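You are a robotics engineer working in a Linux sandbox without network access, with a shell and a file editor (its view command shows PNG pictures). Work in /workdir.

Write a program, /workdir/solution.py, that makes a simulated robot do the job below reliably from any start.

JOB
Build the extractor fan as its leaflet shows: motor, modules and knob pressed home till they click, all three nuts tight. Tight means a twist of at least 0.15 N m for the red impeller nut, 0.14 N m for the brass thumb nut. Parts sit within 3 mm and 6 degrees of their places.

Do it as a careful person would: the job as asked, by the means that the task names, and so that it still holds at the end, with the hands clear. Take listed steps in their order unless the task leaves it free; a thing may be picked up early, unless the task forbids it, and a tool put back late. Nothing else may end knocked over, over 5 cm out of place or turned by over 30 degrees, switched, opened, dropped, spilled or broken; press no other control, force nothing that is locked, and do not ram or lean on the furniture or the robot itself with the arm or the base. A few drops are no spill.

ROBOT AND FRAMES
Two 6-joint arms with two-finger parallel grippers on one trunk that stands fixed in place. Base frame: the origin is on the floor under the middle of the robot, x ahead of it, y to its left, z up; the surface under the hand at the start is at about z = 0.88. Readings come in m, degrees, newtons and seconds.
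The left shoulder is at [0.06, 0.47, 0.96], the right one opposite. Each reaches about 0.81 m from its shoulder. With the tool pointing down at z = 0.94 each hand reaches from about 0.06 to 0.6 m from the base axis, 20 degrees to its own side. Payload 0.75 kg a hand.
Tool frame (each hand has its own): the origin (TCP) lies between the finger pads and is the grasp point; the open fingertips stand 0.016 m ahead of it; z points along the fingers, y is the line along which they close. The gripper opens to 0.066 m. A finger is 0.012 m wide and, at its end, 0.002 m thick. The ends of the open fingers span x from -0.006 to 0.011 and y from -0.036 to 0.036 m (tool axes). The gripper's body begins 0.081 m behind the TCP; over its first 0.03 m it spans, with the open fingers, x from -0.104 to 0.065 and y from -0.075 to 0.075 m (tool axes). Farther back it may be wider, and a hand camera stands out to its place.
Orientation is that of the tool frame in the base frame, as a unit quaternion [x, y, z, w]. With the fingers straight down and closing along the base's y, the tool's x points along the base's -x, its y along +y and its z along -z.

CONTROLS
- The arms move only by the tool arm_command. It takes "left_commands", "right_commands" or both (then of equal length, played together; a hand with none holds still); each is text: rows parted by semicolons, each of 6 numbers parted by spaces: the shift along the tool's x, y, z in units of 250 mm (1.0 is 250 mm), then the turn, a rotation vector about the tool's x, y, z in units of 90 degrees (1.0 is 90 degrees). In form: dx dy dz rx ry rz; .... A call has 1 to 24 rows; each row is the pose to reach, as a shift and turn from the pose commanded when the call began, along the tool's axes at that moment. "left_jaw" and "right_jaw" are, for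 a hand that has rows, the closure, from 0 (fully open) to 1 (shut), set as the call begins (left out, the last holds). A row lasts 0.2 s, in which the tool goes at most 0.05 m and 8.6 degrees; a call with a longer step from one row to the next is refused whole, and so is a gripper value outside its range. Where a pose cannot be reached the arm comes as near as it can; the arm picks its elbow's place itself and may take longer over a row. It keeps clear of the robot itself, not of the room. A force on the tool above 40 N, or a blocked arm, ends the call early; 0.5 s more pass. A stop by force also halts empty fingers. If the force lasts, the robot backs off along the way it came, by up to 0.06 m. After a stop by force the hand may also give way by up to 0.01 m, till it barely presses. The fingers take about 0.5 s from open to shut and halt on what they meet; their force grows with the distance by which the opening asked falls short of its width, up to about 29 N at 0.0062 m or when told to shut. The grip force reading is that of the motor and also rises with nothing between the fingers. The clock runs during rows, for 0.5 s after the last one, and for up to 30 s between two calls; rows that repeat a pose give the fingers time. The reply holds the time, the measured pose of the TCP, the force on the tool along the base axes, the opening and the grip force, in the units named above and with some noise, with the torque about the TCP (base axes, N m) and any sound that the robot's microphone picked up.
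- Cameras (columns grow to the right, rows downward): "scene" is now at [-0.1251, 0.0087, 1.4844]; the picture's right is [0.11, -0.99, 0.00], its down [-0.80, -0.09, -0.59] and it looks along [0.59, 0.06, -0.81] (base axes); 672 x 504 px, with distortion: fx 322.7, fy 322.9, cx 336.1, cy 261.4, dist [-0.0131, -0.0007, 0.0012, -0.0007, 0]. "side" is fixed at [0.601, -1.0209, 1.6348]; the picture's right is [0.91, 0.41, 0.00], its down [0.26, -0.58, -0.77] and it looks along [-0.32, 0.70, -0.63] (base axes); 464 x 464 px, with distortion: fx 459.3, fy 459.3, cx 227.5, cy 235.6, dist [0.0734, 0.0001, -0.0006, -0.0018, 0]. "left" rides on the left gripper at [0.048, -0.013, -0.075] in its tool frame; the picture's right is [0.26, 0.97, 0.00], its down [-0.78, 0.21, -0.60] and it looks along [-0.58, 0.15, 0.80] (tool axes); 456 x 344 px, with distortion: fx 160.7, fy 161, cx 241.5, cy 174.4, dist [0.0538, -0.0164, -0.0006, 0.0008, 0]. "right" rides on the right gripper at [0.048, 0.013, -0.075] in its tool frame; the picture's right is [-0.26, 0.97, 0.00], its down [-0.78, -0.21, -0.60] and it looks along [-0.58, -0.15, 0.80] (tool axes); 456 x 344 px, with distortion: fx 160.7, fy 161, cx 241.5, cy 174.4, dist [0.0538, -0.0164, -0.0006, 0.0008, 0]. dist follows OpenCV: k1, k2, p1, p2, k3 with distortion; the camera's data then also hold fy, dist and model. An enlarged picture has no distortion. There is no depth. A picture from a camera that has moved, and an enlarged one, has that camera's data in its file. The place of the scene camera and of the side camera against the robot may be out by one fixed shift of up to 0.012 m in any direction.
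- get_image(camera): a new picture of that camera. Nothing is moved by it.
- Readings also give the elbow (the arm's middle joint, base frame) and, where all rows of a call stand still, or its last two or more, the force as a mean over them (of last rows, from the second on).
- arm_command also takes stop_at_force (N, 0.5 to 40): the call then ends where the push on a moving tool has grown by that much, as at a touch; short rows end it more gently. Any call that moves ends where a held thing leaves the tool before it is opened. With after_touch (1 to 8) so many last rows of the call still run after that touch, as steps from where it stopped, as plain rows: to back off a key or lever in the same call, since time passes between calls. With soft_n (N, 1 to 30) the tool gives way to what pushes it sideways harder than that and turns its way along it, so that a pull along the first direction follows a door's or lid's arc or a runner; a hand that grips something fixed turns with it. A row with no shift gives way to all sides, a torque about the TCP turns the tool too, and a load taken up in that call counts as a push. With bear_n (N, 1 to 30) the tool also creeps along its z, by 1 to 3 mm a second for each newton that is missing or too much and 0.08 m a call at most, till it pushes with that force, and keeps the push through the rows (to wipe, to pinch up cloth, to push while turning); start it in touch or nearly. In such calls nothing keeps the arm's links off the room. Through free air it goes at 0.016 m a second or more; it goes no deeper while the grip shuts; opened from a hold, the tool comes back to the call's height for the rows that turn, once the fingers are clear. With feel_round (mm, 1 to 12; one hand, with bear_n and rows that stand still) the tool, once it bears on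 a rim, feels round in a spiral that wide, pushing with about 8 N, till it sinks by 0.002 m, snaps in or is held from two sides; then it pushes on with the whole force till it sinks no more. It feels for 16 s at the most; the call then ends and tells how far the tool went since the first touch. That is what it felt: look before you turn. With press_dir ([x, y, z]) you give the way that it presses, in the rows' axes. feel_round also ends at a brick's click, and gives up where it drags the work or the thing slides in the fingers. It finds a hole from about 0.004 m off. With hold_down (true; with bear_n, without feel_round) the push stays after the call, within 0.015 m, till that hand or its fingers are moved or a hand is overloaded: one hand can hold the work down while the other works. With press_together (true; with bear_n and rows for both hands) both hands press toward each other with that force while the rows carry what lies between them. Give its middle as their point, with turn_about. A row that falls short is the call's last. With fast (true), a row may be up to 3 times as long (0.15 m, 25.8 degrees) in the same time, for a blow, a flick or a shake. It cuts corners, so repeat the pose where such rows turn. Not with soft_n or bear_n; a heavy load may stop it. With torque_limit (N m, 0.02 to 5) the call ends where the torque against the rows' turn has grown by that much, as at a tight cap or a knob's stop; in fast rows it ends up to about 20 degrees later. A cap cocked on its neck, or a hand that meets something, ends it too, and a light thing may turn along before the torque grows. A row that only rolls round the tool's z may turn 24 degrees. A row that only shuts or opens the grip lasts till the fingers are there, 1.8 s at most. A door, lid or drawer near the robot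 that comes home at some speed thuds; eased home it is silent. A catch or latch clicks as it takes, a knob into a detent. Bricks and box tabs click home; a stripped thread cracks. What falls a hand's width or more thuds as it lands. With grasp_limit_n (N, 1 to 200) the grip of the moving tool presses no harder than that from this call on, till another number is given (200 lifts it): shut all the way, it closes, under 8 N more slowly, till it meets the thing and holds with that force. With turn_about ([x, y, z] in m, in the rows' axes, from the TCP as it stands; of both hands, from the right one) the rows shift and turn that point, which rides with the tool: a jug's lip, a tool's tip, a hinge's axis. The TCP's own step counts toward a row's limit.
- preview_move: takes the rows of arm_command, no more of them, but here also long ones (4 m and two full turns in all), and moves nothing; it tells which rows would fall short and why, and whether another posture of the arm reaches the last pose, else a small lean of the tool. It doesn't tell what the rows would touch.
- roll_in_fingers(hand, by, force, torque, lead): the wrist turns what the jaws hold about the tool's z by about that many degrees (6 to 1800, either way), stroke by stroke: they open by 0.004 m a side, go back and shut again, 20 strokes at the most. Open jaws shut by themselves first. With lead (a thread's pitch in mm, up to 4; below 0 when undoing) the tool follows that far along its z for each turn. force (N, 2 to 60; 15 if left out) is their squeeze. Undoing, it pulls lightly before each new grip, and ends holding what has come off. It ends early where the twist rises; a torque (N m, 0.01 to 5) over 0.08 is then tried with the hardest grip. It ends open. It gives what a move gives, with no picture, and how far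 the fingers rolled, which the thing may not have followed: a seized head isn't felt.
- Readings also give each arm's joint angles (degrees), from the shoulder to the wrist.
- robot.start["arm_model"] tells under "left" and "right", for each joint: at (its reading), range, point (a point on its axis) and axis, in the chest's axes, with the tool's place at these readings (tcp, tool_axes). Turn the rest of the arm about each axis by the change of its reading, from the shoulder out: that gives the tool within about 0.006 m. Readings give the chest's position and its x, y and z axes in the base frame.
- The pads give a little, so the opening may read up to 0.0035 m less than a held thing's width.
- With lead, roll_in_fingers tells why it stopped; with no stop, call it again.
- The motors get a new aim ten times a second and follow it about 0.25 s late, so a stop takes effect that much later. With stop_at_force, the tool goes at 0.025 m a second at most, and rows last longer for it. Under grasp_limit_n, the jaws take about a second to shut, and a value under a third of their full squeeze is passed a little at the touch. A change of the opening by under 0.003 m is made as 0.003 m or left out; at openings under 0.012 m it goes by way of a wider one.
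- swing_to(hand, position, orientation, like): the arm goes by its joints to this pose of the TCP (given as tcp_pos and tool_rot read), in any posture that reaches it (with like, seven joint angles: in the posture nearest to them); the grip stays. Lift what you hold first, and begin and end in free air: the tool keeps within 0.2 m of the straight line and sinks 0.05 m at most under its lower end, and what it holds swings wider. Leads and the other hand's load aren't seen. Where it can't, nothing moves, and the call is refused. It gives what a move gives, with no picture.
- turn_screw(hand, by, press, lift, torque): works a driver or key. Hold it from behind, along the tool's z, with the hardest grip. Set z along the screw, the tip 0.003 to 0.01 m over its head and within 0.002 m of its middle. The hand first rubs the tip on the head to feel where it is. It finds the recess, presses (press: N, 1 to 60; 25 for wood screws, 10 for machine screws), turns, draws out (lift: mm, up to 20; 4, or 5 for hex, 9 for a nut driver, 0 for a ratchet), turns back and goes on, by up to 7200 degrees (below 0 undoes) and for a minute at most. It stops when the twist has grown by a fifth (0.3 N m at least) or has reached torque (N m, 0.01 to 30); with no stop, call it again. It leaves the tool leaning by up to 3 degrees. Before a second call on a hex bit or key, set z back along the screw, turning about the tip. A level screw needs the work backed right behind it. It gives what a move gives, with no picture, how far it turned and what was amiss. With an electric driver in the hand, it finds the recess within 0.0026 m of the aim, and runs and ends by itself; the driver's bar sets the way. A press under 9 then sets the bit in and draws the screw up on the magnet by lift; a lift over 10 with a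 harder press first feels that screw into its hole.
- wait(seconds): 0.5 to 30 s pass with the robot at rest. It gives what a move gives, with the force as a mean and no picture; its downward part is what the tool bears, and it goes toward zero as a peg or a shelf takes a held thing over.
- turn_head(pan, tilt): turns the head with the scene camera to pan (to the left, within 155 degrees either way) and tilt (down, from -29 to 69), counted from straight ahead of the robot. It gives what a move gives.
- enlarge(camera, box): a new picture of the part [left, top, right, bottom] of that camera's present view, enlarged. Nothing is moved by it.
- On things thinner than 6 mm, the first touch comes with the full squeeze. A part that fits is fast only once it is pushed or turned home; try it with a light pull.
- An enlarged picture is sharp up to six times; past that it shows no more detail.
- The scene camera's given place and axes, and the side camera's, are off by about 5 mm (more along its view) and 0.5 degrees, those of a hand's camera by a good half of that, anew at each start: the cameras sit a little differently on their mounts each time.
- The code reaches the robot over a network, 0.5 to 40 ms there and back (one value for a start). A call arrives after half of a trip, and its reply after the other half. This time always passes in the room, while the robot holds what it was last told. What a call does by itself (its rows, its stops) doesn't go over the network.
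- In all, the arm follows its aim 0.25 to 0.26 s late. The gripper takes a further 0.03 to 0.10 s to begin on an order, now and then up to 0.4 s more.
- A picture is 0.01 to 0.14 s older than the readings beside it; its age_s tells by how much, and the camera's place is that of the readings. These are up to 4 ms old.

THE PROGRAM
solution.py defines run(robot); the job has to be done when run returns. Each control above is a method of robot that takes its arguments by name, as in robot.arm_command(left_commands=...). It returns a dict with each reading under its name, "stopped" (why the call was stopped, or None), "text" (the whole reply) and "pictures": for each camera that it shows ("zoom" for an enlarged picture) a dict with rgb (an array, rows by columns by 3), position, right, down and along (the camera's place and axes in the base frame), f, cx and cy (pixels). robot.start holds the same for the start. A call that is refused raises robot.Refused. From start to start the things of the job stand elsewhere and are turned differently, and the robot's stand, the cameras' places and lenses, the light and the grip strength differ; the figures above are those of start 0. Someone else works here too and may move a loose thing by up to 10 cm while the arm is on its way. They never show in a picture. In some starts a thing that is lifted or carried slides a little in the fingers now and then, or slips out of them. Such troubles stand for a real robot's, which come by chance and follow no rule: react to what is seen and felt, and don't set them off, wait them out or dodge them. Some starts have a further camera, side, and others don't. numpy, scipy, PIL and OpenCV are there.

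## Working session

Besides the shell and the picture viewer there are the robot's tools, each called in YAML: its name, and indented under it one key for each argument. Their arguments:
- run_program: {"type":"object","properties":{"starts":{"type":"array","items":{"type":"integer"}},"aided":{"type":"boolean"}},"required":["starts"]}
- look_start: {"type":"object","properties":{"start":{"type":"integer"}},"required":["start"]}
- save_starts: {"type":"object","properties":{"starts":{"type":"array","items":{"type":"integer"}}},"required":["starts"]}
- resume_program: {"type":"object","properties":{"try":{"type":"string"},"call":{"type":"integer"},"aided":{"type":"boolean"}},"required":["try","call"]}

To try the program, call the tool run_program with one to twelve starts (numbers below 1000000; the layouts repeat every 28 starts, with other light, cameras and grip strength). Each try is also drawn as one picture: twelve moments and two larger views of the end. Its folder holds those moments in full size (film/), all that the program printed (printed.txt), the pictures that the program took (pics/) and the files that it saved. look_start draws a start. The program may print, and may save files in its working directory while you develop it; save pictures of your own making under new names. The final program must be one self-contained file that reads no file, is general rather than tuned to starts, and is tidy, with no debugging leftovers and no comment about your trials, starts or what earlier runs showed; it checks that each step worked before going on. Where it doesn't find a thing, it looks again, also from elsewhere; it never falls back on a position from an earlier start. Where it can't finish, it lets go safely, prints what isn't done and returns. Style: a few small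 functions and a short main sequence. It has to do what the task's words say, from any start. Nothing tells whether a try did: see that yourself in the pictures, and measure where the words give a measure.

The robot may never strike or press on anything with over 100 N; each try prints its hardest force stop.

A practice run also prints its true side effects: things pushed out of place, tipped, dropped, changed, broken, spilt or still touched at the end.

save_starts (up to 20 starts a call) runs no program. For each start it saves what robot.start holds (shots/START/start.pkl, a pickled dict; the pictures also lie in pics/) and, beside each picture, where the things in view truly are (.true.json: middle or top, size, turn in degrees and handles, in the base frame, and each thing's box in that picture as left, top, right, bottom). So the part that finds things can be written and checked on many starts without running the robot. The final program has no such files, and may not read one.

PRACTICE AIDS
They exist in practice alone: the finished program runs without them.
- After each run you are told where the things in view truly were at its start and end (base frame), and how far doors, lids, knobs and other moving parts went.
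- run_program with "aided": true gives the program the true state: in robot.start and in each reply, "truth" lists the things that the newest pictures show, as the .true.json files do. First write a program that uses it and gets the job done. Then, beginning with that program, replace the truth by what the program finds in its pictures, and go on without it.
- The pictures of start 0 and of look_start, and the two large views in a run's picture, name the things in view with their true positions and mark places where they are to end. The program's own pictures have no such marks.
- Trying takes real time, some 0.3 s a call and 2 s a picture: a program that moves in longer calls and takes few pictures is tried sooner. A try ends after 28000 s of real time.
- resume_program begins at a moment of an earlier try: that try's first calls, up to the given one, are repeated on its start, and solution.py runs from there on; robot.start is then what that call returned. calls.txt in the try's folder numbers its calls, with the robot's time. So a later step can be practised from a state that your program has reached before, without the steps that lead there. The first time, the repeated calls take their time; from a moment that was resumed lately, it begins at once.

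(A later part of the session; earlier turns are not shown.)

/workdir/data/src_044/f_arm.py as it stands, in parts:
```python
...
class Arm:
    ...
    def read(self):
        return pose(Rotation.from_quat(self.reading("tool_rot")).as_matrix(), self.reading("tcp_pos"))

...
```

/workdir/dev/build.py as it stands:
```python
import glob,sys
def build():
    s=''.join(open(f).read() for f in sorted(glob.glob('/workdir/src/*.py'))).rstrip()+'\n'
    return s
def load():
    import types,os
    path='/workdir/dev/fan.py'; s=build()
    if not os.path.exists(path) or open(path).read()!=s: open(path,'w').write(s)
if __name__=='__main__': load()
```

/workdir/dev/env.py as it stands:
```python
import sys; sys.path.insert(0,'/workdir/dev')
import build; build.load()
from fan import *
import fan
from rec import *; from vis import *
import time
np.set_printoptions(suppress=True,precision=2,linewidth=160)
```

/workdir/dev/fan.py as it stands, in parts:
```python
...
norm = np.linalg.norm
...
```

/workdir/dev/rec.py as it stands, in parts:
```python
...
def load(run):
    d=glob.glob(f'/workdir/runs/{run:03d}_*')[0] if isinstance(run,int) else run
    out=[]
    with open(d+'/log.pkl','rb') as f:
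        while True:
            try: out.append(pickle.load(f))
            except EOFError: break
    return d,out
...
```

View /workdir/runs/044_start13/film.png

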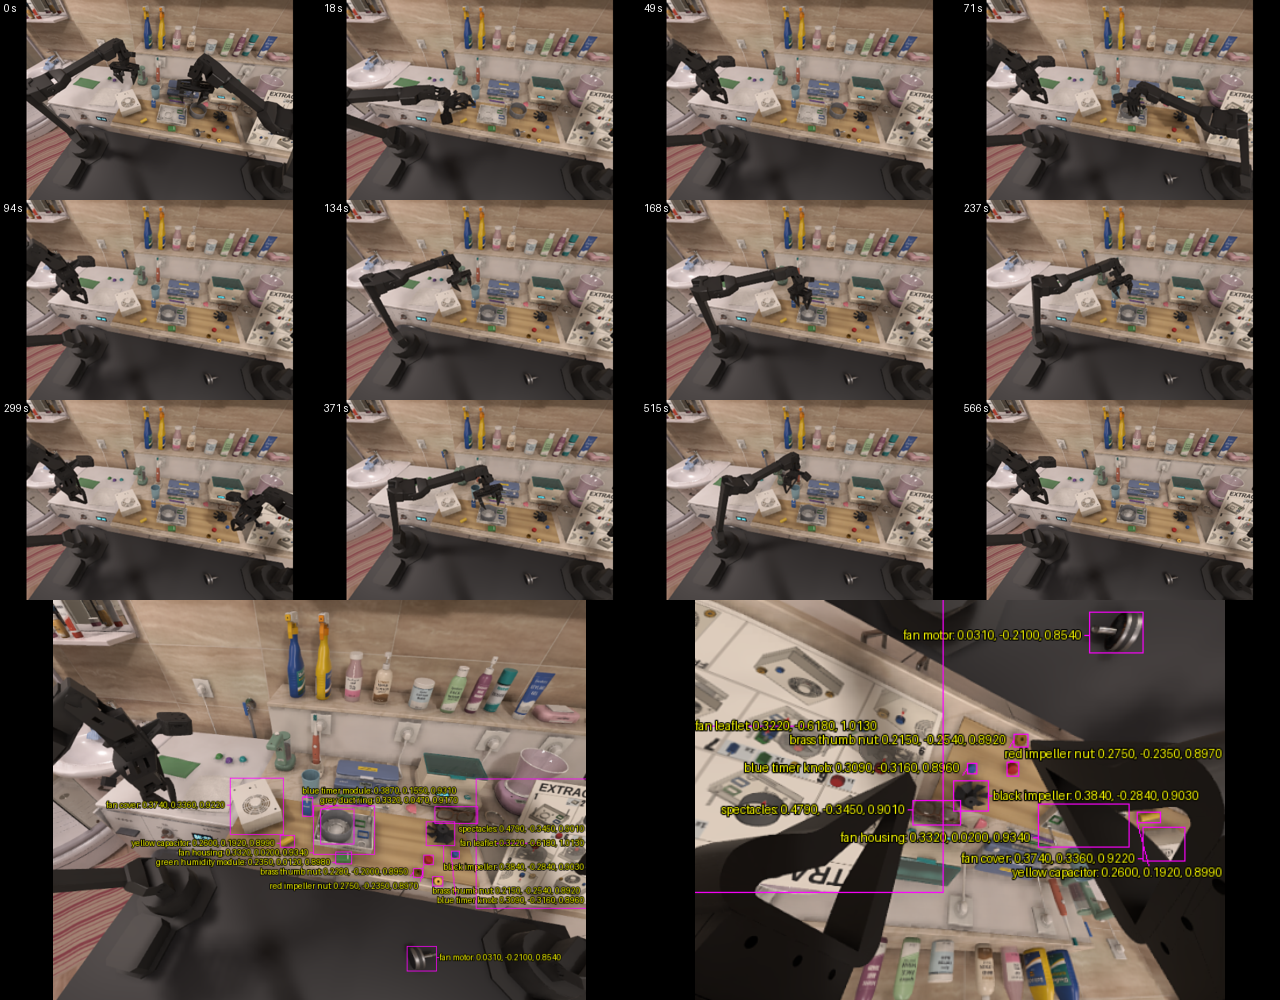

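```bash
cd /workdir && cat dev/tr.py; cat dev/rec.py | head -50; cat > dev/moves.py <<'E'
exec(open('/workdir/dev/env.py').read())
import glob,sys,rec
# moves of loose things while no hand is near them
for d in sorted(sum((glob.glob('/workdir/runs/%s*'%a) for a in sys.argv[1:]),[])):
    try: _,L=rec.load(d)
    except Exception as e: print(d,e);continue
    last={};out=[];hands=[]
    for n,nm,k,r,t in L:
        if 'left_tcp_pos' in r: hands.append((n,np.array(r['left_tcp_pos']),np.array(r['right_tcp_pos'])));clock=r['clock']
        for q in r.get('truth',[]) or []:
            if 'centre' not in q or 'brass' in q['name']: continue
            c=np.array(q['centre']);key=q['name']
            if key in last:
                n0,c0,y0=last[key]
                if norm(c-c0)>0.0009:
                    hs=[h for i,h in enumerate(hands) if h[0]>=n0 or i==len(hands)-1 or hands[i+1][0]>n0]
                    near=min(min(norm(h[1]-c),norm(h[2]-c),norm(h[1]-c0),norm(h[2]-c0)) for h in hs)
                    if near>0.13 and c0[2]<0.914: out.append('%d-%d %.0fs %s %s->%s'%(n0,n,clock,key.split()[-1],(c0*1e3).astype(int),((c-c0)*1e3).round().astype(int)))
            last[key]=(n,c,q.get('yaw'))
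    print(d[-12:],out)
E
python dev/moves.py 044 039 038
```

```text
"tr.py RUN part a b : true poses after the arm calls"
import sys;exec(open('/workdir/dev/env.py').read())
import rec
d,L=rec.load(f'/workdir/runs/{sys.argv[1]}')
for n,name,kw,r,t in L:
    if name[0]=='a' and int(sys.argv[3])<=n<=int(sys.argv[4]):
        s='left' if 'left_commands' in kw else 'right'
        print(n,*['%s y%d t%d'%((np.array(t['centre'])*1e3).astype(int),t['yaw'],t['tilt']) for w in sys.argv[2].split(',') for t in r.get('truth',[]) if w in t['name']],'F',np.round(r[s+'_wrist_force']).astype(int),r[s+'_moment'],'g%.1f'%(r[s+'_finger_gap']*1e3),*[l for l in r['text'].splitlines() if l.startswith('heard')])
"""Development recorder: logs each call and reply (no pixels) to log.pkl."""
import pickle, time, sys, os, json, glob
import numpy as np
class Rec:
    def __init__(s, robot):
        s._r=robot; s.start=robot.start; s.Refused=robot.Refused; s.n=0; s._f=open('log.pkl','wb'); s._t0=time.time()
        s._dump('start',{},robot.start)
    def _dump(s,name,kw,r):
        q={k:v for k,v in r.items() if k!='pictures'}
        q['pictures']={c:{k:v for k,v in p.items() if k!='rgb'} for c,p in r.get('pictures',{}).items()}
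        pickle.dump((s.n,name,kw,q,time.time()-s._t0),s._f); s._f.flush()
    def __getattr__(s,name):
        def call(**kw):
            s.n+=1
            try: r=getattr(s._r,name)(**kw)
            except s.Refused as e:
                s._dump(name,kw,{'refused':str(e)}); raise
            s._dump(name,kw,r); return r
        return call
def load(run):
    d=glob.glob(f'/workdir/runs/{run:03d}_*')[0] if isinstance(run,int) else run
    out=[]
    with open(d+'/log.pkl','rb') as f:
        while True:
            try: out.append(pickle.load(f))
            except EOFError: break
    return d,out
def picture(path):
    from PIL import Image
    p=json.load(open(path[:-4]+'.json'))
    p={k:(np.array(v) if isinstance(v,list) else v) for k,v in p.items()}
    p['rgb']=np.array(Image.open(path).convert('RGB'))
    return p
def shots(run):
    """[(call, file, last readings, reply)] of all pictures a run took."""
    d,log=load(run)
    files=sorted((f for f in glob.glob(d+'/pics/*.png') if int(os.path.basename(f).split('_')[0])>0),key=lambda f:int(os.path.basename(f).split('_')[0]))
    calls=[];last=None
    for n,name,kw,r,t in log:
        if 'clock' in r: last=r
        if n>0 and r.get('pictures'): calls.append((n,last,r,kw))
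    files=files[len(files)-len(calls):]
    return [(n,f,last,r,kw) for (n,last,r,kw),f in zip(calls,files)]
s/038_start1 ['0-0 0s toothbrush [ 471 -235  888]->[33 10  0]', '0-1 2s toothbrush [ 504 -225  888]->[-33 -10   0]', '1-1 2s toothbrush [ 471 -235  888]->[33 10  0]', '1-9 12s toothbrush [ 504 -225  888]->[-33 -10   0]', '9-9 12s toothbrush [ 471 -235  888]->[33 10  0]', '9-10 12s toothbrush [ 504 -225  888]->[-33 -10   0]', '10-10 12s toothbrush [ 471 -235  888]->[33 10  0]', '10-11 12s toothbrush [ 504 -225  888]->[-33 -10   0]', '11-11 12s toothbrush [ 471 -235  888]->[33 10  0]', '11-12 12s toothbrush [ 504 -225  888]->[-33 -10   0]', '12-12 12s toothbrush [ 471 -235  888]->[33 10  0]', '12-13 15s toothbrush [ 504 -225  888]->[-33 -10   0]', '13-13 15s toothbrush [ 471 -235  888]->[33 10  0]', '13-14 15s toothbrush [ 504 -225  888]->[-33 -10   0]', '14-14 15s toothbrush [ 471 -235  888]->[33 10  0]', '14-15 17s toothbrush [ 504 -225  888]->[-33 -10   0]', '15-15 17s toothbrush [ 471 -235  888]->[33 10  0]', '15-16 17s toothbrush [ 504 -225  888]->[-33 -10   0]', '16-16 17s toothbrush [ 471 -235  888]->[33 10  0]', '16-17 18s toothbrush [ 504 -225  888]->[-33 -10   0]', '17-17 18s toothbrush [ 471 -235  888]->[33 10  0]', '17-18 18s toothbrush [ 504 -225  888]->[-33 -10   0]', '18-18 18s toothbrush [ 471 -235  888]->[33 10  0]', '18-21 27s toothbrush [ 504 -225  888]->[-33 -10   0]', '21-21 27s toothbrush [ 471 -235  888]->[33 10  0]', '21-22 27s toothbrush [ 504 -225  888]->[-33 -10   0]', '22-22 27s toothbrush [ 471 -235  888]->[33 10  0]', '22-23 27s toothbrush [ 504 -225  888]->[-33 -10   0]', '23-23 27s toothbrush [ 471 -235  888]->[33 10  0]', '23-24 27s toothbrush [ 504 -225  888]->[-33 -10   0]', '24-24 27s toothbrush [ 471 -235  888]->[33 10  0]', '24-25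 30s toothbrush [ 504 -225  888]->[-33 -10   0]', '25-25 30s toothbrush [ 471 -235  888]->[33 10  0]', '25-26 30s toothbrush [ 504 -225  888]->[-33 -10   0]', '26-26 30s toothbrush [ 471 -235  888]->[33 10  0]', '26-27 34s toothbrush [ 504 -225  888]->[-33 -10   0]', '27-27 34s toothbrush [ 471 -235  888]->[33 10  0]', '27-28 34s toothbrush [ 504 -225  888]->[-33 -10   0]', '28-28 34s toothbrush [ 471 -235  888]->[33 10  0]', '28-29 35s toothbrush [ 504 -225  888]->[-33 -10   0]', '29-29 35s toothbrush [ 471 -235  888]->[33 10  0]', '29-30 35s toothbrush [ 504 -225  888]->[-33 -10   0]', '30-30 35s toothbrush [ 471 -235  888]->[33 10  0]', '30-60 58s toothbrush [ 504 -225  888]->[-33 -10   0]', '62-62 60s toothbrush [ 471 -235  888]->[33 10  0]', '62-63 60s toothbrush [ 504 -225  888]->[-33 -10   0]', '63-63 60s toothbrush [ 471 -235  888]->[33 10  0]', '63-64 62s toothbrush [ 504 -225  888]->[-33 -10   0]', '64-64 62s toothbrush [ 471 -235  888]->[33 10  0]', '64-65 62s toothbrush [ 504 -225  888]->[-33 -10   0]', '65-65 62s toothbrush [ 471 -235  888]->[33 10  0]', '65-66 63s toothbrush [ 504 -225  888]->[-33 -10   0]', '66-66 63s toothbrush [ 471 -235  888]->[33 10  0]', '66-67 65s motor [ 266 -443  911]->[8 0 0]', '66-67 65s capacitor [ 423 -202  899]->[3 0 0]', '66-67 65s toothbrush [ 504 -225  888]->[-33 -10   0]', '67-67 65s toothbrush [ 471 -235  888]->[33 10  0]', '67-68 66s toothbrush [ 504 -225  888]->[-33 -10   0]', '68-68 66s toothbrush [ 471 -235  888]->[33 10  0]', '68-69 67s toothbrush [ 504 -225  888]->[-33 -10   0]', '69-69 67s toothbrush [ 471 -235  888]->[33 10  0]', '69-70 67s toothbrush [ 504 -225  888]->[-33 -10   0]', '70-70 67s toothbrush [ 471 -235  888]->[33 10  0]', '70-71 70s toothbrush [ 504 -225  888]->[-33 -10   0]', '71-71 70s toothbrush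 [ 471 -235  888]->[33 10  0]', '71-72 70s toothbrush [ 504 -225  888]->[-33 -10   0]', '72-72 70s toothbrush [ 471 -235  888]->[33 10  0]', '72-73 70s toothbrush [ 504 -225  888]->[-33 -10   0]', '73-73 70s toothbrush [ 471 -235  888]->[33 10  0]', '73-74 72s toothbrush [ 504 -225  888]->[-33 -10   0]', '74-74 72s toothbrush [ 471 -235  888]->[33 10  0]', '74-75 72s toothbrush [ 504 -225  888]->[-33 -10   0]', '75-75 72s toothbrush [ 471 -235  888]->[33 10  0]', '75-76 72s toothbrush [ 504 -225  888]->[-33 -10   0]', '76-76 72s toothbrush [ 471 -235  888]->[33 10  0]', '76-77 73s toothbrush [ 504 -225  888]->[-33 -10   0]', '77-77 73s toothbrush [ 471 -235  888]->[33 10  0]', '77-78 75s toothbrush [ 504 -225  888]->[-33 -10   0]', '78-78 75s toothbrush [ 471 -235  888]->[33 10  0]', '78-79 76s toothbrush [ 504 -225  888]->[-33 -10   0]', '79-79 76s toothbrush [ 471 -235  888]->[33 10  0]', '79-80 78s toothbrush [ 504 -225  888]->[-33 -10   0]', '80-80 78s toothbrush [ 471 -235  888]->[33 10  0]', '80-81 79s toothbrush [ 504 -225  888]->[-33 -10   0]', '81-81 79s toothbrush [ 471 -235  888]->[33 10  0]', '81-82 80s toothbrush [ 504 -225  888]->[-33 -10   0]', '82-82 80s toothbrush [ 471 -235  888]->[33 10  0]', '82-83 81s toothbrush [ 504 -225  888]->[-33 -10   0]', '83-83 81s toothbrush [ 471 -235  888]->[33 10  0]', '83-84 82s toothbrush [ 504 -225  888]->[-33 -10   0]', '84-84 82s toothbrush [ 471 -235  888]->[33 10  0]', '84-85 84s toothbrush [ 504 -225  888]->[-33 -10   0]', '85-85 84s toothbrush [ 471 -235  888]->[33 10  0]', '85-86 84s toothbrush [ 504 -225  888]->[-33 -10   0]', '86-86 84s toothbrush [ 471 -235  888]->[33 10  0]', '86-99 90s toothbrush [ 504 -225  888]->[-33 -10   0]', '128-128 129s toothbrush [ 471 -235  888]->[33 10  0]', '128-129 129s toothbrush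 [ 504 -225  888]->[-33 -10   0]', '129-129 129s toothbrush [ 471 -235  888]->[33 10  0]', '129-130 129s toothbrush [ 504 -225  888]->[-33 -10   0]', '130-130 129s toothbrush [ 471 -235  888]->[33 10  0]', '130-131 130s toothbrush [ 504 -225  888]->[-33 -10   0]', '131-131 130s toothbrush [ 471 -235  888]->[33 10  0]', '131-132 130s toothbrush [ 504 -225  888]->[-33 -10   0]', '132-132 130s toothbrush [ 471 -235  888]->[33 10  0]', '132-133 130s toothbrush [ 504 -225  888]->[-33 -10   0]', '133-133 130s toothbrush [ 471 -235  888]->[33 10  0]', '133-134 132s toothbrush [ 504 -225  888]->[-33 -10   0]', '134-134 132s toothbrush [ 471 -235  888]->[33 10  0]', '134-135 133s toothbrush [ 504 -225  888]->[-33 -10   0]', '135-135 133s toothbrush [ 471 -235  888]->[33 10  0]', '135-136 135s toothbrush [ 504 -225  888]->[-33 -10   0]', '136-136 135s toothbrush [ 471 -235  888]->[33 10  0]', '136-137 136s toothbrush [ 504 -225  888]->[-33 -10   0]', '137-137 136s toothbrush [ 471 -235  888]->[33 10  0]', '137-138 138s toothbrush [ 504 -225  888]->[-33 -10   0]', '138-138 138s toothbrush [ 471 -235  888]->[33 10  0]', '138-139 139s toothbrush [ 504 -225  888]->[-33 -10   0]', '139-139 139s toothbrush [ 471 -235  888]->[33 10  0]', '139-140 140s toothbrush [ 504 -225  888]->[-33 -10   0]', '140-140 140s toothbrush [ 471 -235  888]->[33 10  0]', '140-163 161s toothbrush [ 504 -225  888]->[-33 -10   0]', '163-163 161s toothbrush [ 471 -235  888]->[33 10  0]', '163-164 161s toothbrush [ 504 -225  888]->[-33 -10   0]', '164-164 161s toothbrush [ 471 -235  888]->[33 10  0]', '164-165 161s toothbrush [ 504 -225  888]->[-33 -10   0]', '165-165 161s toothbrush [ 471 -235  888]->[33 10  0]', '165-166 163s toothbrush [ 504 -225  888]->[-33 -10   0]', '166-166 163s toothbrush [ 471 -235  888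]->[33 10  0]', '166-167 163s toothbrush [ 504 -225  888]->[-33 -10   0]', '167-167 163s toothbrush [ 471 -235  888]->[33 10  0]', '167-168 163s toothbrush [ 504 -225  888]->[-33 -10   0]', '168-168 163s toothbrush [ 471 -235  888]->[33 10  0]', '168-169 164s toothbrush [ 504 -225  888]->[-33 -10   0]', '169-169 164s toothbrush [ 471 -235  888]->[33 10  0]', '169-170 167s toothbrush [ 504 -225  888]->[-33 -10   0]', '170-170 167s toothbrush [ 471 -235  888]->[33 10  0]', '170-171 168s toothbrush [ 504 -225  888]->[-33 -10   0]', '171-171 168s toothbrush [ 471 -235  888]->[33 10  0]', '171-172 171s toothbrush [ 504 -225  888]->[-33 -10   0]', '172-172 171s toothbrush [ 471 -235  888]->[33 10  0]', '172-173 172s toothbrush [ 504 -225  888]->[-33 -10   0]', '173-173 172s toothbrush [ 471 -235  888]->[33 10  0]', '173-174 173s toothbrush [ 504 -225  888]->[-33 -10   0]', '174-174 173s toothbrush [ 471 -235  888]->[33 10  0]', '174-175 174s toothbrush [ 504 -225  888]->[-33 -10   0]', '175-175 174s toothbrush [ 471 -235  888]->[33 10  0]', '175-176 176s toothbrush [ 504 -225  888]->[-33 -10   0]', '176-176 176s toothbrush [ 471 -235  888]->[33 10  0]', '176-177 177s toothbrush [ 504 -225  888]->[-33 -10   0]', '177-177 177s toothbrush [ 471 -235  888]->[33 10  0]', '177-178 177s toothbrush [ 504 -225  888]->[-33 -10   0]', '178-178 177s toothbrush [ 471 -235  888]->[33 10  0]', '178-189 184s toothbrush [ 504 -225  888]->[-33 -10   0]']
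/038_start12 ['0-0 0s toothbrush [471 -35 888]->[33 10  0]', '0-1 2s toothbrush [504 -25 888]->[-33 -10   0]', '1-1 2s toothbrush [471 -35 888]->[33 10  0]', '1-9 12s toothbrush [504 -25 888]->[-33 -10   0]', '9-9 12s toothbrush [471 -35 888]->[33 10  0]', '9-10 12s toothbrush [504 -25 888]->[-33 -10   0]', '10-10 12s toothbrush [471 -35 888]->[33 10  0]', '10-11 12s toothbrush [504 -25 888]->[-33 -10   0]', '11-11 12s toothbrush [471 -35 888]->[33 10  0]', '11-12 12s toothbrush [504 -25 888]->[-33 -10   0]', '12-12 12s toothbrush [471 -35 888]->[33 10  0]', '12-13 16s toothbrush [504 -25 888]->[-33 -10   0]', '13-13 16s toothbrush [471 -35 888]->[33 10  0]', '13-14 16s toothbrush [504 -25 888]->[-33 -10   0]', '14-14 16s toothbrush [471 -35 888]->[33 10  0]', '14-15 18s toothbrush [504 -25 888]->[-33 -10   0]', '15-15 18s toothbrush [471 -35 888]->[33 10  0]', '15-16 18s toothbrush [504 -25 888]->[-33 -10   0]', '16-16 18s toothbrush [471 -35 888]->[33 10  0]', '16-17 19s toothbrush [504 -25 888]->[-33 -10   0]', '17-17 19s toothbrush [471 -35 888]->[33 10  0]', '17-18 19s toothbrush [504 -25 888]->[-33 -10   0]', '18-18 19s toothbrush [471 -35 888]->[33 10  0]', '18-20 26s toothbrush [504 -25 888]->[-33 -10   0]', '20-20 26s toothbrush [471 -35 888]->[33 10  0]', '20-21 26s toothbrush [504 -25 888]->[-33 -10   0]', '21-21 26s toothbrush [471 -35 888]->[33 10  0]', '21-22 26s toothbrush [504 -25 888]->[-33 -10   0]', '22-22 26s toothbrush [471 -35 888]->[33 10  0]', '22-23 26s toothbrush [504 -25 888]->[-33 -10   0]', '23-23 26s toothbrush [471 -35 888]->[33 10  0]', '23-24 30s toothbrush [504 -25 888]->[-33 -10   0]', '24-24 30s toothbrush [471 -35 888]->[33 10  0]', '24-25 30s toothbrush [504 -25 888]->[-33 -10   0]', '25-25 30s toothbrush [471 -35 888]->[33 10  0]',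 '25-26 31s toothbrush [504 -25 888]->[-33 -10   0]', '26-26 31s toothbrush [471 -35 888]->[33 10  0]', '26-27 31s toothbrush [504 -25 888]->[-33 -10   0]', '27-27 31s toothbrush [471 -35 888]->[33 10  0]', '27-28 32s toothbrush [504 -25 888]->[-33 -10   0]', '28-28 32s toothbrush [471 -35 888]->[33 10  0]', '28-29 32s toothbrush [504 -25 888]->[-33 -10   0]', '29-29 32s toothbrush [471 -35 888]->[33 10  0]', '29-59 56s toothbrush [504 -25 888]->[-33 -10   0]', '61-61 58s toothbrush [471 -35 888]->[33 10  0]', '61-62 58s toothbrush [504 -25 888]->[-33 -10   0]', '62-62 58s toothbrush [471 -35 888]->[33 10  0]', '62-63 60s toothbrush [504 -25 888]->[-33 -10   0]', '63-63 60s toothbrush [471 -35 888]->[33 10  0]', '63-64 60s toothbrush [504 -25 888]->[-33 -10   0]', '64-64 60s toothbrush [471 -35 888]->[33 10  0]', '64-65 62s toothbrush [504 -25 888]->[-33 -10   0]', '65-65 62s toothbrush [471 -35 888]->[33 10  0]', '65-66 63s toothbrush [504 -25 888]->[-33 -10   0]', '66-66 63s toothbrush [471 -35 888]->[33 10  0]', '66-67 64s toothbrush [504 -25 888]->[-33 -10   0]', '67-67 64s toothbrush [471 -35 888]->[33 10  0]', '67-68 66s toothbrush [504 -25 888]->[-33 -10   0]', '68-68 66s toothbrush [471 -35 888]->[33 10  0]', '68-69 67s toothbrush [504 -25 888]->[-33 -10   0]', '69-69 67s toothbrush [471 -35 888]->[33 10  0]', '69-70 68s toothbrush [504 -25 888]->[-33 -10   0]', '70-70 68s toothbrush [471 -35 888]->[33 10  0]', '70-71 68s toothbrush [504 -25 888]->[-33 -10   0]', '71-71 68s toothbrush [471 -35 888]->[33 10  0]', '71-72 72s toothbrush [504 -25 888]->[-33 -10   0]', '72-72 72s toothbrush [471 -35 888]->[33 10  0]', '72-73 72s toothbrush [504 -25 888]->[-33 -10   0]', '73-73 72s toothbrush [471 -35 888]->[33 10  0]', '73-74 72s toothbrush [504 -25 888]->[-33 -10   0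]', '74-74 72s toothbrush [471 -35 888]->[33 10  0]', '74-75 73s toothbrush [504 -25 888]->[-33 -10   0]', '75-75 73s toothbrush [471 -35 888]->[33 10  0]', '75-76 73s toothbrush [504 -25 888]->[-33 -10   0]', '76-76 73s toothbrush [471 -35 888]->[33 10  0]', '76-77 73s toothbrush [504 -25 888]->[-33 -10   0]', '77-77 73s toothbrush ...
< truncated lines 52-71 >
...135  888]->[33 10  0]', '732-733 1003s toothbrush [ 604 -125  888]->[-33 -10   0]', '733-733 1003s toothbrush [ 571 -135  888]->[33 10  0]', '733-734 1006s toothbrush [ 604 -125  888]->[-33 -10   0]', '734-734 1006s toothbrush [ 571 -135  888]->[33 10  0]', '734-735 1007s toothbrush [ 604 -125  888]->[-33 -10   0]', '735-735 1007s toothbrush [ 571 -135  888]->[33 10  0]', '735-736 1008s toothbrush [ 604 -125  888]->[-33 -10   0]', '736-736 1008s toothbrush [ 571 -135  888]->[33 10  0]', '736-737 1009s toothbrush [ 604 -125  888]->[-33 -10   0]', '737-737 1009s toothbrush [ 571 -135  888]->[33 10  0]', '737-738 1010s toothbrush [ 604 -125  888]->[-33 -10   0]', '738-738 1010s toothbrush [ 571 -135  888]->[33 10  0]', '738-739 1014s toothbrush [ 604 -125  888]->[-33 -10   0]', '739-739 1014s toothbrush [ 571 -135  888]->[33 10  0]', '739-740 1014s toothbrush [ 604 -125  888]->[-33 -10   0]', '740-740 1014s toothbrush [ 571 -135  888]->[33 10  0]', '740-741 1014s toothbrush [ 604 -125  888]->[-33 -10   0]', '741-741 1014s toothbrush [ 571 -135  888]->[33 10  0]', '741-742 1015s toothbrush [ 604 -125  888]->[-33 -10   0]', '742-742 1015s toothbrush [ 571 -135  888]->[33 10  0]', '742-743 1016s toothbrush [ 604 -125  888]->[-33 -10   0]', '743-743 1016s toothbrush [ 571 -135  888]->[33 10  0]', '743-744 1018s toothbrush [ 604 -125  888]->[-33 -10   0]', '744-744 1018s toothbrush [ 571 -135  888]->[33 10  0]', '744-745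 1020s toothbrush [ 604 -125  888]->[-33 -10   0]', '745-745 1020s toothbrush [ 571 -135  888]->[33 10  0]', '745-746 1023s toothbrush [ 604 -125  888]->[-33 -10   0]', '746-746 1023s toothbrush [ 571 -135  888]->[33 10  0]', '746-747 1024s toothbrush [ 604 -125  888]->[-33 -10   0]', '747-747 1024s toothbrush [ 571 -135  888]->[33 10  0]', '747-748 1026s toothbrush [ 604 -125  888]->[-33 -10   0]', '748-748 1026s toothbrush [ 571 -135  888]->[33 10  0]', '748-749 1028s toothbrush [ 604 -125  888]->[-33 -10   0]', '749-749 1028s toothbrush [ 571 -135  888]->[33 10  0]', '749-750 1029s toothbrush [ 604 -125  888]->[-33 -10   0]', '750-750 1029s toothbrush [ 571 -135  888]->[33 10  0]', '750-751 1032s toothbrush [ 604 -125  888]->[-33 -10   0]', '751-751 1032s toothbrush [ 571 -135  888]->[33 10  0]', '751-752 1032s toothbrush [ 604 -125  888]->[-33 -10   0]', '752-752 1032s toothbrush [ 571 -135  888]->[33 10  0]', '752-753 1032s toothbrush [ 604 -125  888]->[-33 -10   0]', '753-753 1032s toothbrush [ 571 -135  888]->[33 10  0]', '753-754 1035s toothbrush [ 604 -125  888]->[-33 -10   0]', '754-754 1035s toothbrush [ 571 -135  888]->[33 10  0]', '754-755 1036s toothbrush [ 604 -125  888]->[-33 -10   0]', '755-755 1036s toothbrush [ 571 -135  888]->[33 10  0]', '755-756 1040s toothbrush [ 604 -125  888]->[-33 -10   0]', '756-756 1040s toothbrush [ 571 -135  888]->[33 10  0]', '756-757 1040s toothbrush [ 604 -125  888]->[-33 -10   0]', '757-757 1040s toothbrush [ 571 -135  888]->[33 10  0]', '757-758 1043s toothbrush [ 604 -125  888]->[-33 -10   0]', '758-758 1043s toothbrush [ 571 -135  888]->[33 10  0]', '758-759 1044s toothbrush [ 604 -125  888]->[-33 -10   0]', '759-759 1044s toothbrush [ 571 -135  888]->[33 10  0]', '759-760 1045s toothbrush [ 604 -125  888]->[-33 -10   0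]', '760-760 1045s toothbrush [ 571 -135  888]->[33 10  0]', '760-761 1048s toothbrush [ 604 -125  888]->[-33 -10   0]', '761-761 1048s toothbrush [ 571 -135  888]->[33 10  0]', '761-762 1048s toothbrush [ 604 -125  888]->[-33 -10   0]', '762-762 1048s toothbrush [ 571 -135  888]->[33 10  0]', '762-763 1048s toothbrush [ 604 -125  888]->[-33 -10   0]', '763-763 1048s toothbrush [ 571 -135  888]->[33 10  0]', '763-764 1050s toothbrush [ 604 -125  888]->[-33 -10   0]', '764-764 1050s toothbrush [ 571 -135  888]->[33 10  0]', '764-765 1052s toothbrush [ 604 -125  888]->[-33 -10   0]', '765-765 1052s toothbrush [ 571 -135  888]->[33 10  0]', '765-766 1053s toothbrush [ 604 -125  888]->[-33 -10   0]', '766-766 1053s toothbrush [ 571 -135  888]->[33 10  0]', '766-767 1057s toothbrush [ 604 -125  888]->[-33 -10   0]', '767-767 1057s toothbrush [ 571 -135  888]->[33 10  0]', '767-768 1058s toothbrush [ 604 -125  888]->[-33 -10   0]', '768-768 1058s toothbrush [ 571 -135  888]->[33 10  0]', '768-769 1059s toothbrush [ 604 -125  888]->[-33 -10   0]', '769-769 1059s toothbrush [ 571 -135  888]->[33 10  0]', '769-770 1060s toothbrush [ 604 -125  888]->[-33 -10   0]', '770-770 1060s toothbrush [ 571 -135  888]->[33 10  0]', '770-771 1062s toothbrush [ 604 -125  888]->[-33 -10   0]', '771-771 1062s toothbrush [ 571 -135  888]->[33 10  0]', '771-772 1063s toothbrush [ 604 -125  888]->[-33 -10   0]', '772-772 1063s toothbrush [ 571 -135  888]->[33 10  0]', '772-773 1066s toothbrush [ 604 -125  888]->[-33 -10   0]', '773-773 1066s toothbrush [ 571 -135  888]->[33 10  0]', '773-774 1066s toothbrush [ 604 -125  888]->[-33 -10   0]', '774-774 1066s toothbrush [ 571 -135  888]->[33 10  0]', '774-775 1066s toothbrush [ 604 -125  888]->[-33 -10   0]', '775-775 1066s toothbrush [ 571 -135  888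]->[33 10  0]', '775-776 1068s toothbrush [ 604 -125  888]->[-33 -10   0]', '776-776 1068s toothbrush [ 571 -135  888]->[33 10  0]', '776-777 1069s toothbrush [ 604 -125  888]->[-33 -10   0]', '777-777 1069s toothbrush [ 571 -135  888]->[33 10  0]', '777-778 1070s toothbrush [ 604 -125  888]->[-33 -10   0]', '778-778 1070s toothbrush [ 571 -135  888]->[33 10  0]', '778-779 1072s toothbrush [ 604 -125  888]->[-33 -10   0]', '779-779 1072s toothbrush [ 571 -135  888]->[33 10  0]', '779-780 1073s toothbrush [ 604 -125  888]->[-33 -10   0]', '780-780 1073s toothbrush [ 571 -135  888]->[33 10  0]', '780-781 1076s toothbrush [ 604 -125  888]->[-33 -10   0]', '781-781 1076s toothbrush [ 571 -135  888]->[33 10  0]', '781-782 1078s toothbrush [ 604 -125  888]->[-33 -10   0]', '782-782 1078s toothbrush [ 571 -135  888]->[33 10  0]', '782-783 1079s toothbrush [ 604 -125  888]->[-33 -10   0]', '783-783 1079s toothbrush [ 571 -135  888]->[33 10  0]', '783-784 1082s toothbrush [ 604 -125  888]->[-33 -10   0]', '784-784 1082s toothbrush [ 571 -135  888]->[33 10  0]', '784-785 1082s toothbrush [ 604 -125  888]->[-33 -10   0]', '785-785 1082s toothbrush [ 571 -135  888]->[33 10  0]', '785-786 1082s toothbrush [ 604 -125  888]->[-33 -10   0]', '786-786 1082s toothbrush [ 571 -135  888]->[33 10  0]', '786-787 1085s toothbrush [ 604 -125  888]->[-33 -10   0]', '787-787 1085s toothbrush [ 571 -135  888]->[33 10  0]', '787-788 1086s toothbrush [ 604 -125  888]->[-33 -10   0]', '788-788 1086s toothbrush [ 571 -135  888]->[33 10  0]', '788-789 1090s toothbrush [ 604 -125  888]->[-33 -10   0]', '789-789 1090s toothbrush [ 571 -135  888]->[33 10  0]', '789-790 1091s toothbrush [ 604 -125  888]->[-33 -10   0]', '790-790 1091s toothbrush [ 571 -135  888]->[33 10  0]', '790-791 1093s toothbrush [ 604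 -125  888]->[-33 -10   0]', '791-791 1093s toothbrush [ 571 -135  888]->[33 10  0]', '791-792 1094s toothbrush [ 604 -125  888]->[-33 -10   0]', '792-792 1094s toothbrush [ 571 -135  888]->[33 10  0]', '792-793 1095s toothbrush [ 604 -125  888]->[-33 -10   0]', '793-793 1095s toothbrush [ 571 -135  888]->[33 10  0]', '793-794 1096s toothbrush [ 604 -125  888]->[-33 -10   0]', '794-794 1096s toothbrush [ 571 -135  888]->[33 10  0]', '794-795 1099s toothbrush [ 604 -125  888]->[-33 -10   0]', '795-795 1099s toothbrush [ 571 -135  888]->[33 10  0]', '795-796 1099s toothbrush [ 604 -125  888]->[-33 -10   0]', '796-796 1099s toothbrush [ 571 -135  888]->[33 10  0]', '796-797 1099s toothbrush [ 604 -125  888]->[-33 -10   0]', '797-797 1099s toothbrush [ 571 -135  888]->[33 10  0]', '797-798 1102s toothbrush [ 604 -125  888]->[-33 -10   0]', '798-798 1102s toothbrush [ 571 -135  888]->[33 10  0]', '798-799 1103s toothbrush [ 604 -125  888]->[-33 -10   0]', '799-799 1103s toothbrush [ 571 -135  888]->[33 10  0]', '799-800 1107s toothbrush [ 604 -125  888]->[-33 -10   0]', '800-800 1107s toothbrush [ 571 -135  888]->[33 10  0]', '800-801 1108s toothbrush [ 604 -125  888]->[-33 -10   0]', '801-801 1108s toothbrush [ 571 -135  888]->[33 10  0]', '801-802 1109s toothbrush [ 604 -125  888]->[-33 -10   0]', '802-802 1109s toothbrush [ 571 -135  888]->[33 10  0]', '802-803 1110s toothbrush [ 604 -125  888]->[-33 -10   0]', '803-803 1110s toothbrush [ 571 -135  888]->[33 10  0]', '803-804 1114s toothbrush [ 604 -125  888]->[-33 -10   0]', '804-804 1114s toothbrush [ 571 -135  888]->[33 10  0]', '804-805 1114s toothbrush [ 604 -125  888]->[-33 -10   0]', '805-805 1114s toothbrush [ 571 -135  888]->[33 10  0]', '805-806 1114s toothbrush [ 604 -125  888]->[-33 -10   0]', '806-806 1114s toothbrush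 [ 571 -135  888]->[33 10  0]', '806-807 1116s toothbrush [ 604 -125  888]->[-33 -10   0]', '807-807 1116s toothbrush [ 571 -135  888]->[33 10  0]', '807-808 1117s toothbrush [ 604 -125  888]->[-33 -10   0]', '808-808 1117s toothbrush [ 571 -135  888]->[33 10  0]', '808-809 1125s toothbrush [ 604 -125  888]->[-33 -10   0]', '809-809 1125s toothbrush [ 571 -135  888]->[33 10  0]', '809-810 1128s toothbrush [ 604 -125  888]->[-33 -10   0]', '810-810 1128s toothbrush [ 571 -135  888]->[33 10  0]', '810-811 1130s toothbrush [ 604 -125  888]->[-33 -10   0]', '811-811 1130s toothbrush [ 571 -135  888]->[33 10  0]', '811-812 1131s toothbrush [ 604 -125  888]->[-33 -10   0]', '812-812 1131s toothbrush [ 571 -135  888]->[33 10  0]', '812-813 1132s toothbrush [ 604 -125  888]->[-33 -10   0]', '813-813 1132s toothbrush [ 571 -135  888]->[33 10  0]', '813-814 1133s toothbrush [ 604 -125  888]->[-33 -10   0]', '814-814 1133s toothbrush [ 571 -135  888]->[33 10  0]', '814-815 1134s toothbrush [ 604 -125  888]->[-33 -10   0]', '815-815 1134s toothbrush [ 571 -135  888]->[33 10  0]', '815-816 1138s toothbrush [ 604 -125  888]->[-33 -10   0]', '816-816 1138s toothbrush [ 571 -135  888]->[33 10  0]', '816-817 1138s toothbrush [ 604 -125  888]->[-33 -10   0]', '817-817 1138s toothbrush [ 571 -135  888]->[33 10  0]', '817-818 1138s toothbrush [ 604 -125  888]->[-33 -10   0]', '818-818 1138s toothbrush [ 571 -135  888]->[33 10  0]', '818-819 1139s toothbrush [ 604 -125  888]->[-33 -10   0]', '819-819 1139s toothbrush [ 571 -135  888]->[33 10  0]', '819-820 1140s toothbrush [ 604 -125  888]->[-33 -10   0]', '820-820 1140s toothbrush [ 571 -135  888]->[33 10  0]', '820-821 1141s toothbrush [ 604 -125  888]->[-33 -10   0]', '821-821 1141s toothbrush [ 571 -135  888]->[33 10  0]', '821-822 1142s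 toothbrush [ 604 -125  888]->[-33 -10   0]', '822-822 1142s toothbrush [ 571 -135  888]->[33 10  0]', '822-823 1142s toothbrush [ 604 -125  888]->[-33 -10   0]', '823-823 1142s toothbrush [ 571 -135  888]->[33 10  0]', '823-824 1143s toothbrush [ 604 -125  888]->[-33 -10   0]', '824-824 1143s toothbrush [ 571 -135  888]->[33 10  0]', '824-825 1146s toothbrush [ 604 -125  888]->[-33 -10   0]', '825-825 1146s toothbrush [ 571 -135  888]->[33 10  0]', '825-826 1147s toothbrush [ 604 -125  888]->[-33 -10   0]', '826-826 1147s toothbrush [ 571 -135  888]->[33 10  0]', '826-827 1148s toothbrush [ 604 -125  888]->[-33 -10   0]', '827-827 1148s toothbrush [ 571 -135  888]->[33 10  0]', '827-828 1149s toothbrush [ 604 -125  888]->[-33 -10   0]', '828-828 1149s toothbrush [ 571 -135  888]->[33 10  0]', '828-829 1151s toothbrush [ 604 -125  888]->[-33 -10   0]', '829-829 1151s toothbrush [ 571 -135  888]->[33 10  0]', '829-830 1152s toothbrush [ 604 -125  888]->[-33 -10   0]', '830-830 1152s toothbrush [ 571 -135  888]->[33 10  0]', '830-831 1152s toothbrush [ 604 -125  888]->[-33 -10   0]', '831-831 1152s toothbrush [ 571 -135  888]->[33 10  0]', '831-832 1152s toothbrush [ 604 -125  888]->[-33 -10   0]', '832-832 1152s toothbrush [ 571 -135  888]->[33 10  0]', '832-833 1153s toothbrush [ 604 -125  888]->[-33 -10   0]', '833-833 1153s toothbrush [ 571 -135  888]->[33 10  0]', '833-834 1154s toothbrush [ 604 -125  888]->[-33 -10   0]', '834-834 1154s toothbrush [ 571 -135  888]->[33 10  0]', '834-835 1156s toothbrush [ 604 -125  888]->[-33 -10   0]', '835-835 1156s toothbrush [ 571 -135  888]->[33 10  0]', '835-836 1157s toothbrush [ 604 -125  888]->[-33 -10   0]', '836-836 1157s toothbrush [ 571 -135  888]->[33 10  0]', '836-837 1158s toothbrush [ 604 -125  888]->[-33 -10   0]',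 '837-837 1158s toothbrush [ 571 -135  888]->[33 10  0]', '837-838 1160s toothbrush [ 604 -125  888]->[-33 -10   0]', '838-838 1160s toothbrush [ 571 -135  888]->[33 10  0]', '838-839 1161s toothbrush [ 604 -125  888]->[-33 -10   0]', '839-839 1161s toothbrush [ 571 -135  888]->[33 10  0]', '839-840 1162s toothbrush [ 604 -125  888]->[-33 -10   0]', '840-840 1162s toothbrush [ 571 -135  888]->[33 10  0]', '840-841 1164s toothbrush [ 604 -125  888]->[-33 -10   0]', '841-841 1164s toothbrush [ 571 -135  888]->[33 10  0]', '841-842 1165s toothbrush [ 604 -125  888]->[-33 -10   0]', '842-842 1165s toothbrush [ 571 -135  888]->[33 10  0]', '842-843 1166s toothbrush [ 604 -125  888]->[-33 -10   0]', '843-843 1166s toothbrush [ 571 -135  888]->[33 10  0]', '843-844 1166s toothbrush [ 604 -125  888]->[-33 -10   0]', '844-844 1166s toothbrush [ 571 -135  888]->[33 10  0]', '844-845 1166s toothbrush [ 604 -125  888]->[-33 -10   0]', '845-845 1166s toothbrush [ 571 -135  888]->[33 10  0]', '845-846 1168s toothbrush [ 604 -125  888]->[-33 -10   0]', '846-846 1168s toothbrush [ 571 -135  888]->[33 10  0]', '846-847 1169s toothbrush [ 604 -125  888]->[-33 -10   0]', '847-847 1169s toothbrush [ 571 -135  888]->[33 10  0]', '847-848 1170s toothbrush [ 604 -125  888]->[-33 -10   0]', '848-848 1170s toothbrush [ 571 -135  888]->[33 10  0]', '848-852 1178s toothbrush [ 604 -125  888]->[-33 -10   0]', '863-863 1192s toothbrush [ 571 -135  888]->[33 10  0]', '863-864 1192s toothbrush [ 604 -125  888]->[-33 -10   0]', '864-864 1192s toothbrush [ 571 -135  888]->[33 10  0]', '864-865 1192s toothbrush [ 604 -125  888]->[-33 -10   0]', '865-865 1192s toothbrush [ 571 -135  888]->[33 10  0]', '865-866 1194s toothbrush [ 604 -125  888]->[-33 -10   0]', '866-866 1194s toothbrush [ 571 -135  888]->[33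 10  0]', '866-867 1194s toothbrush [ 604 -125  888]->[-33 -10   0]', '867-867 1194s toothbrush [ 571 -135  888]->[33 10  0]', '867-868 1194s toothbrush [ 604 -125  888]->[-33 -10   0]', '868-868 1194s toothbrush [ 571 -135  888]->[33 10  0]', '868-869 1196s toothbrush [ 604 -125  888]->[-33 -10   0]', '869-869 1196s toothbrush [ 571 -135  888]->[33 10  0]', '869-870 1198s toothbrush [ 604 -125  888]->[-33 -10   0]', '870-870 1198s toothbrush [ 571 -135  888]->[33 10  0]', '870-871 1200s toothbrush [ 604 -125  888]->[-33 -10   0]', '871-871 1200s toothbrush [ 571 -135  888]->[33 10  0]', '871-872 1201s toothbrush [ 604 -125  888]->[-33 -10   0]', '872-872 1201s toothbrush [ 571 -135  888]->[33 10  0]', '872-873 1203s toothbrush [ 604 -125  888]->[-33 -10   0]', '873-873 1203s toothbrush [ 571 -135  888]->[33 10  0]', '873-874 1205s toothbrush [ 604 -125  888]->[-33 -10   0]', '874-874 1205s toothbrush [ 571 -135  888]->[33 10  0]']
```

```bash
cd /workdir && sed -i "s/or 'brass' in q\['name'\]/or 'brass' in q['name'] or 'tooth' in q['name']/" dev/moves.py && python dev/moves.py 044 039 038 | cut -c1-420 | tr -s ' '
```

```text
s/038_start1 ['66-67 65s motor [ 266 -443 911]->[8 0 0]', '66-67 65s capacitor [ 423 -202 899]->[3 0 0]']
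/038_start12 []
s/038_start5 ['298-299 374s module [464 106 894]->[1 0 0]']
s/038_start9 ['65-66 64s capacitor [405 97 899]->[1 2 0]', '348-349 413s capacitor [406 99 899]->[1 0 0]', '349-350 416s capacitor [407 99 899]->[-1 0 0]', '357-358 426s capacitor [406 99 899]->[1 0 0]', '358-359 433s capacitor [407 99 899]->[-1 0 0]']
s/039_start0 ['65-66 60s capacitor [425 4 899]->[3 0 0]']
/039_start10 ['63-64 58s capacitor [427 291 899]->[ 2 -1 0]']
s/039_start2 []
s/039_start3 ['357-358 419s capacitor [290 151 899]->[0 1 0]']
s/039_start4 []
s/039_start6 ['65-66 60s capacitor [532 68 899]->[ 3 -1 0]']
s/039_start7 ['64-65 60s motor [228 203 911]->[ 0 -8 0]']
s/039_start8 ['155-156 170s capacitor [600 184 896]->[1 0 0]', '293-294 341s module [366 236 896]->[-1 0 0]', '311-312 368s module [365 236 896]->[0 1 0]', '356-357 433s module [365 237 896]->[ 0 -1 0]', '357-358 436s module [365 236 896]->[0 1 0]', '433-434 546s capacitor [601 184 896]->[1 0 0]', '859-860 1159s knob [ 392 -411 896]->[1 0 0]', '881-882 1187s knob [ 393 -411 896]->[-1 0 0]']
s/044_start1 ['65-66 63s motor [ 266 -443 911]->[-7 0 0]', '65-66 63s capacitor [ 423 -202 899]->[3 0 0]']
/044_start11 ['68-69 77s motor [367 -65 911]->[ 6 -6 0]', '68-69 77s capacitor [389 71 899]->[0 3 0]', '212-213 256s module [400 173 898]->[1 0 0]']
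/044_start13 ['65-66 65s motor [ 235 -147 911]->[-50 -14 -13]', '65-66 65s capacitor [258 190 899]->[2 2 0]', '66-67 67s motor [ 185 -161 898]->[-154 -49 -44]']
s/044_start2 ['308-309 372s capacitor [336 318 899]->[ 0 -1 0]', '340-341 414s capacitor [336 317 899]->[0 1 0]', '352-353 427s capacitor [336 318 899]->[ 0 -1 0]', '379-380 474s module [518 -70 898]->[1 0 0]']
/044_start30 ['130-131 141s module [518 -70 898]->[1 0 0]', '144-145 159s module [519 -70 898]->[-1 0 0]', '268-269 302s module [518 -70 898]->[1 0 0]', '272-273 310s module [519 -70 898]->[-1 0 0]']
/044_start37 ['75-76 80s capacitor [405 97 899]->[1 2 0]', '280-281 318s capacitor [406 99 899]->[1 0 0]', '290-291 330s capacitor [407 99 899]->[-1 0 0]', '292-293 334s capacitor [406 99 899]->[1 0 0]', '293-294 335s capacitor [407 99 899]->[-1 0 0]', '303-304 348s capacitor [406 99 899]->[1 0 0]', '304-305 353s capacitor [407 99 899]->[-1 0 0]', '305-306 354s capacitor [406 99 899]->[1 0 0]', '314-315
/044_start39 ['70-71 78s motor [367 -65 911]->[ 5 -5 0]', '70-71 78s capacitor [389 71 899]->[0 3 0]']
s/044_start9 ['70-71 71s capacitor [405 97 899]->[1 2 0]']
```

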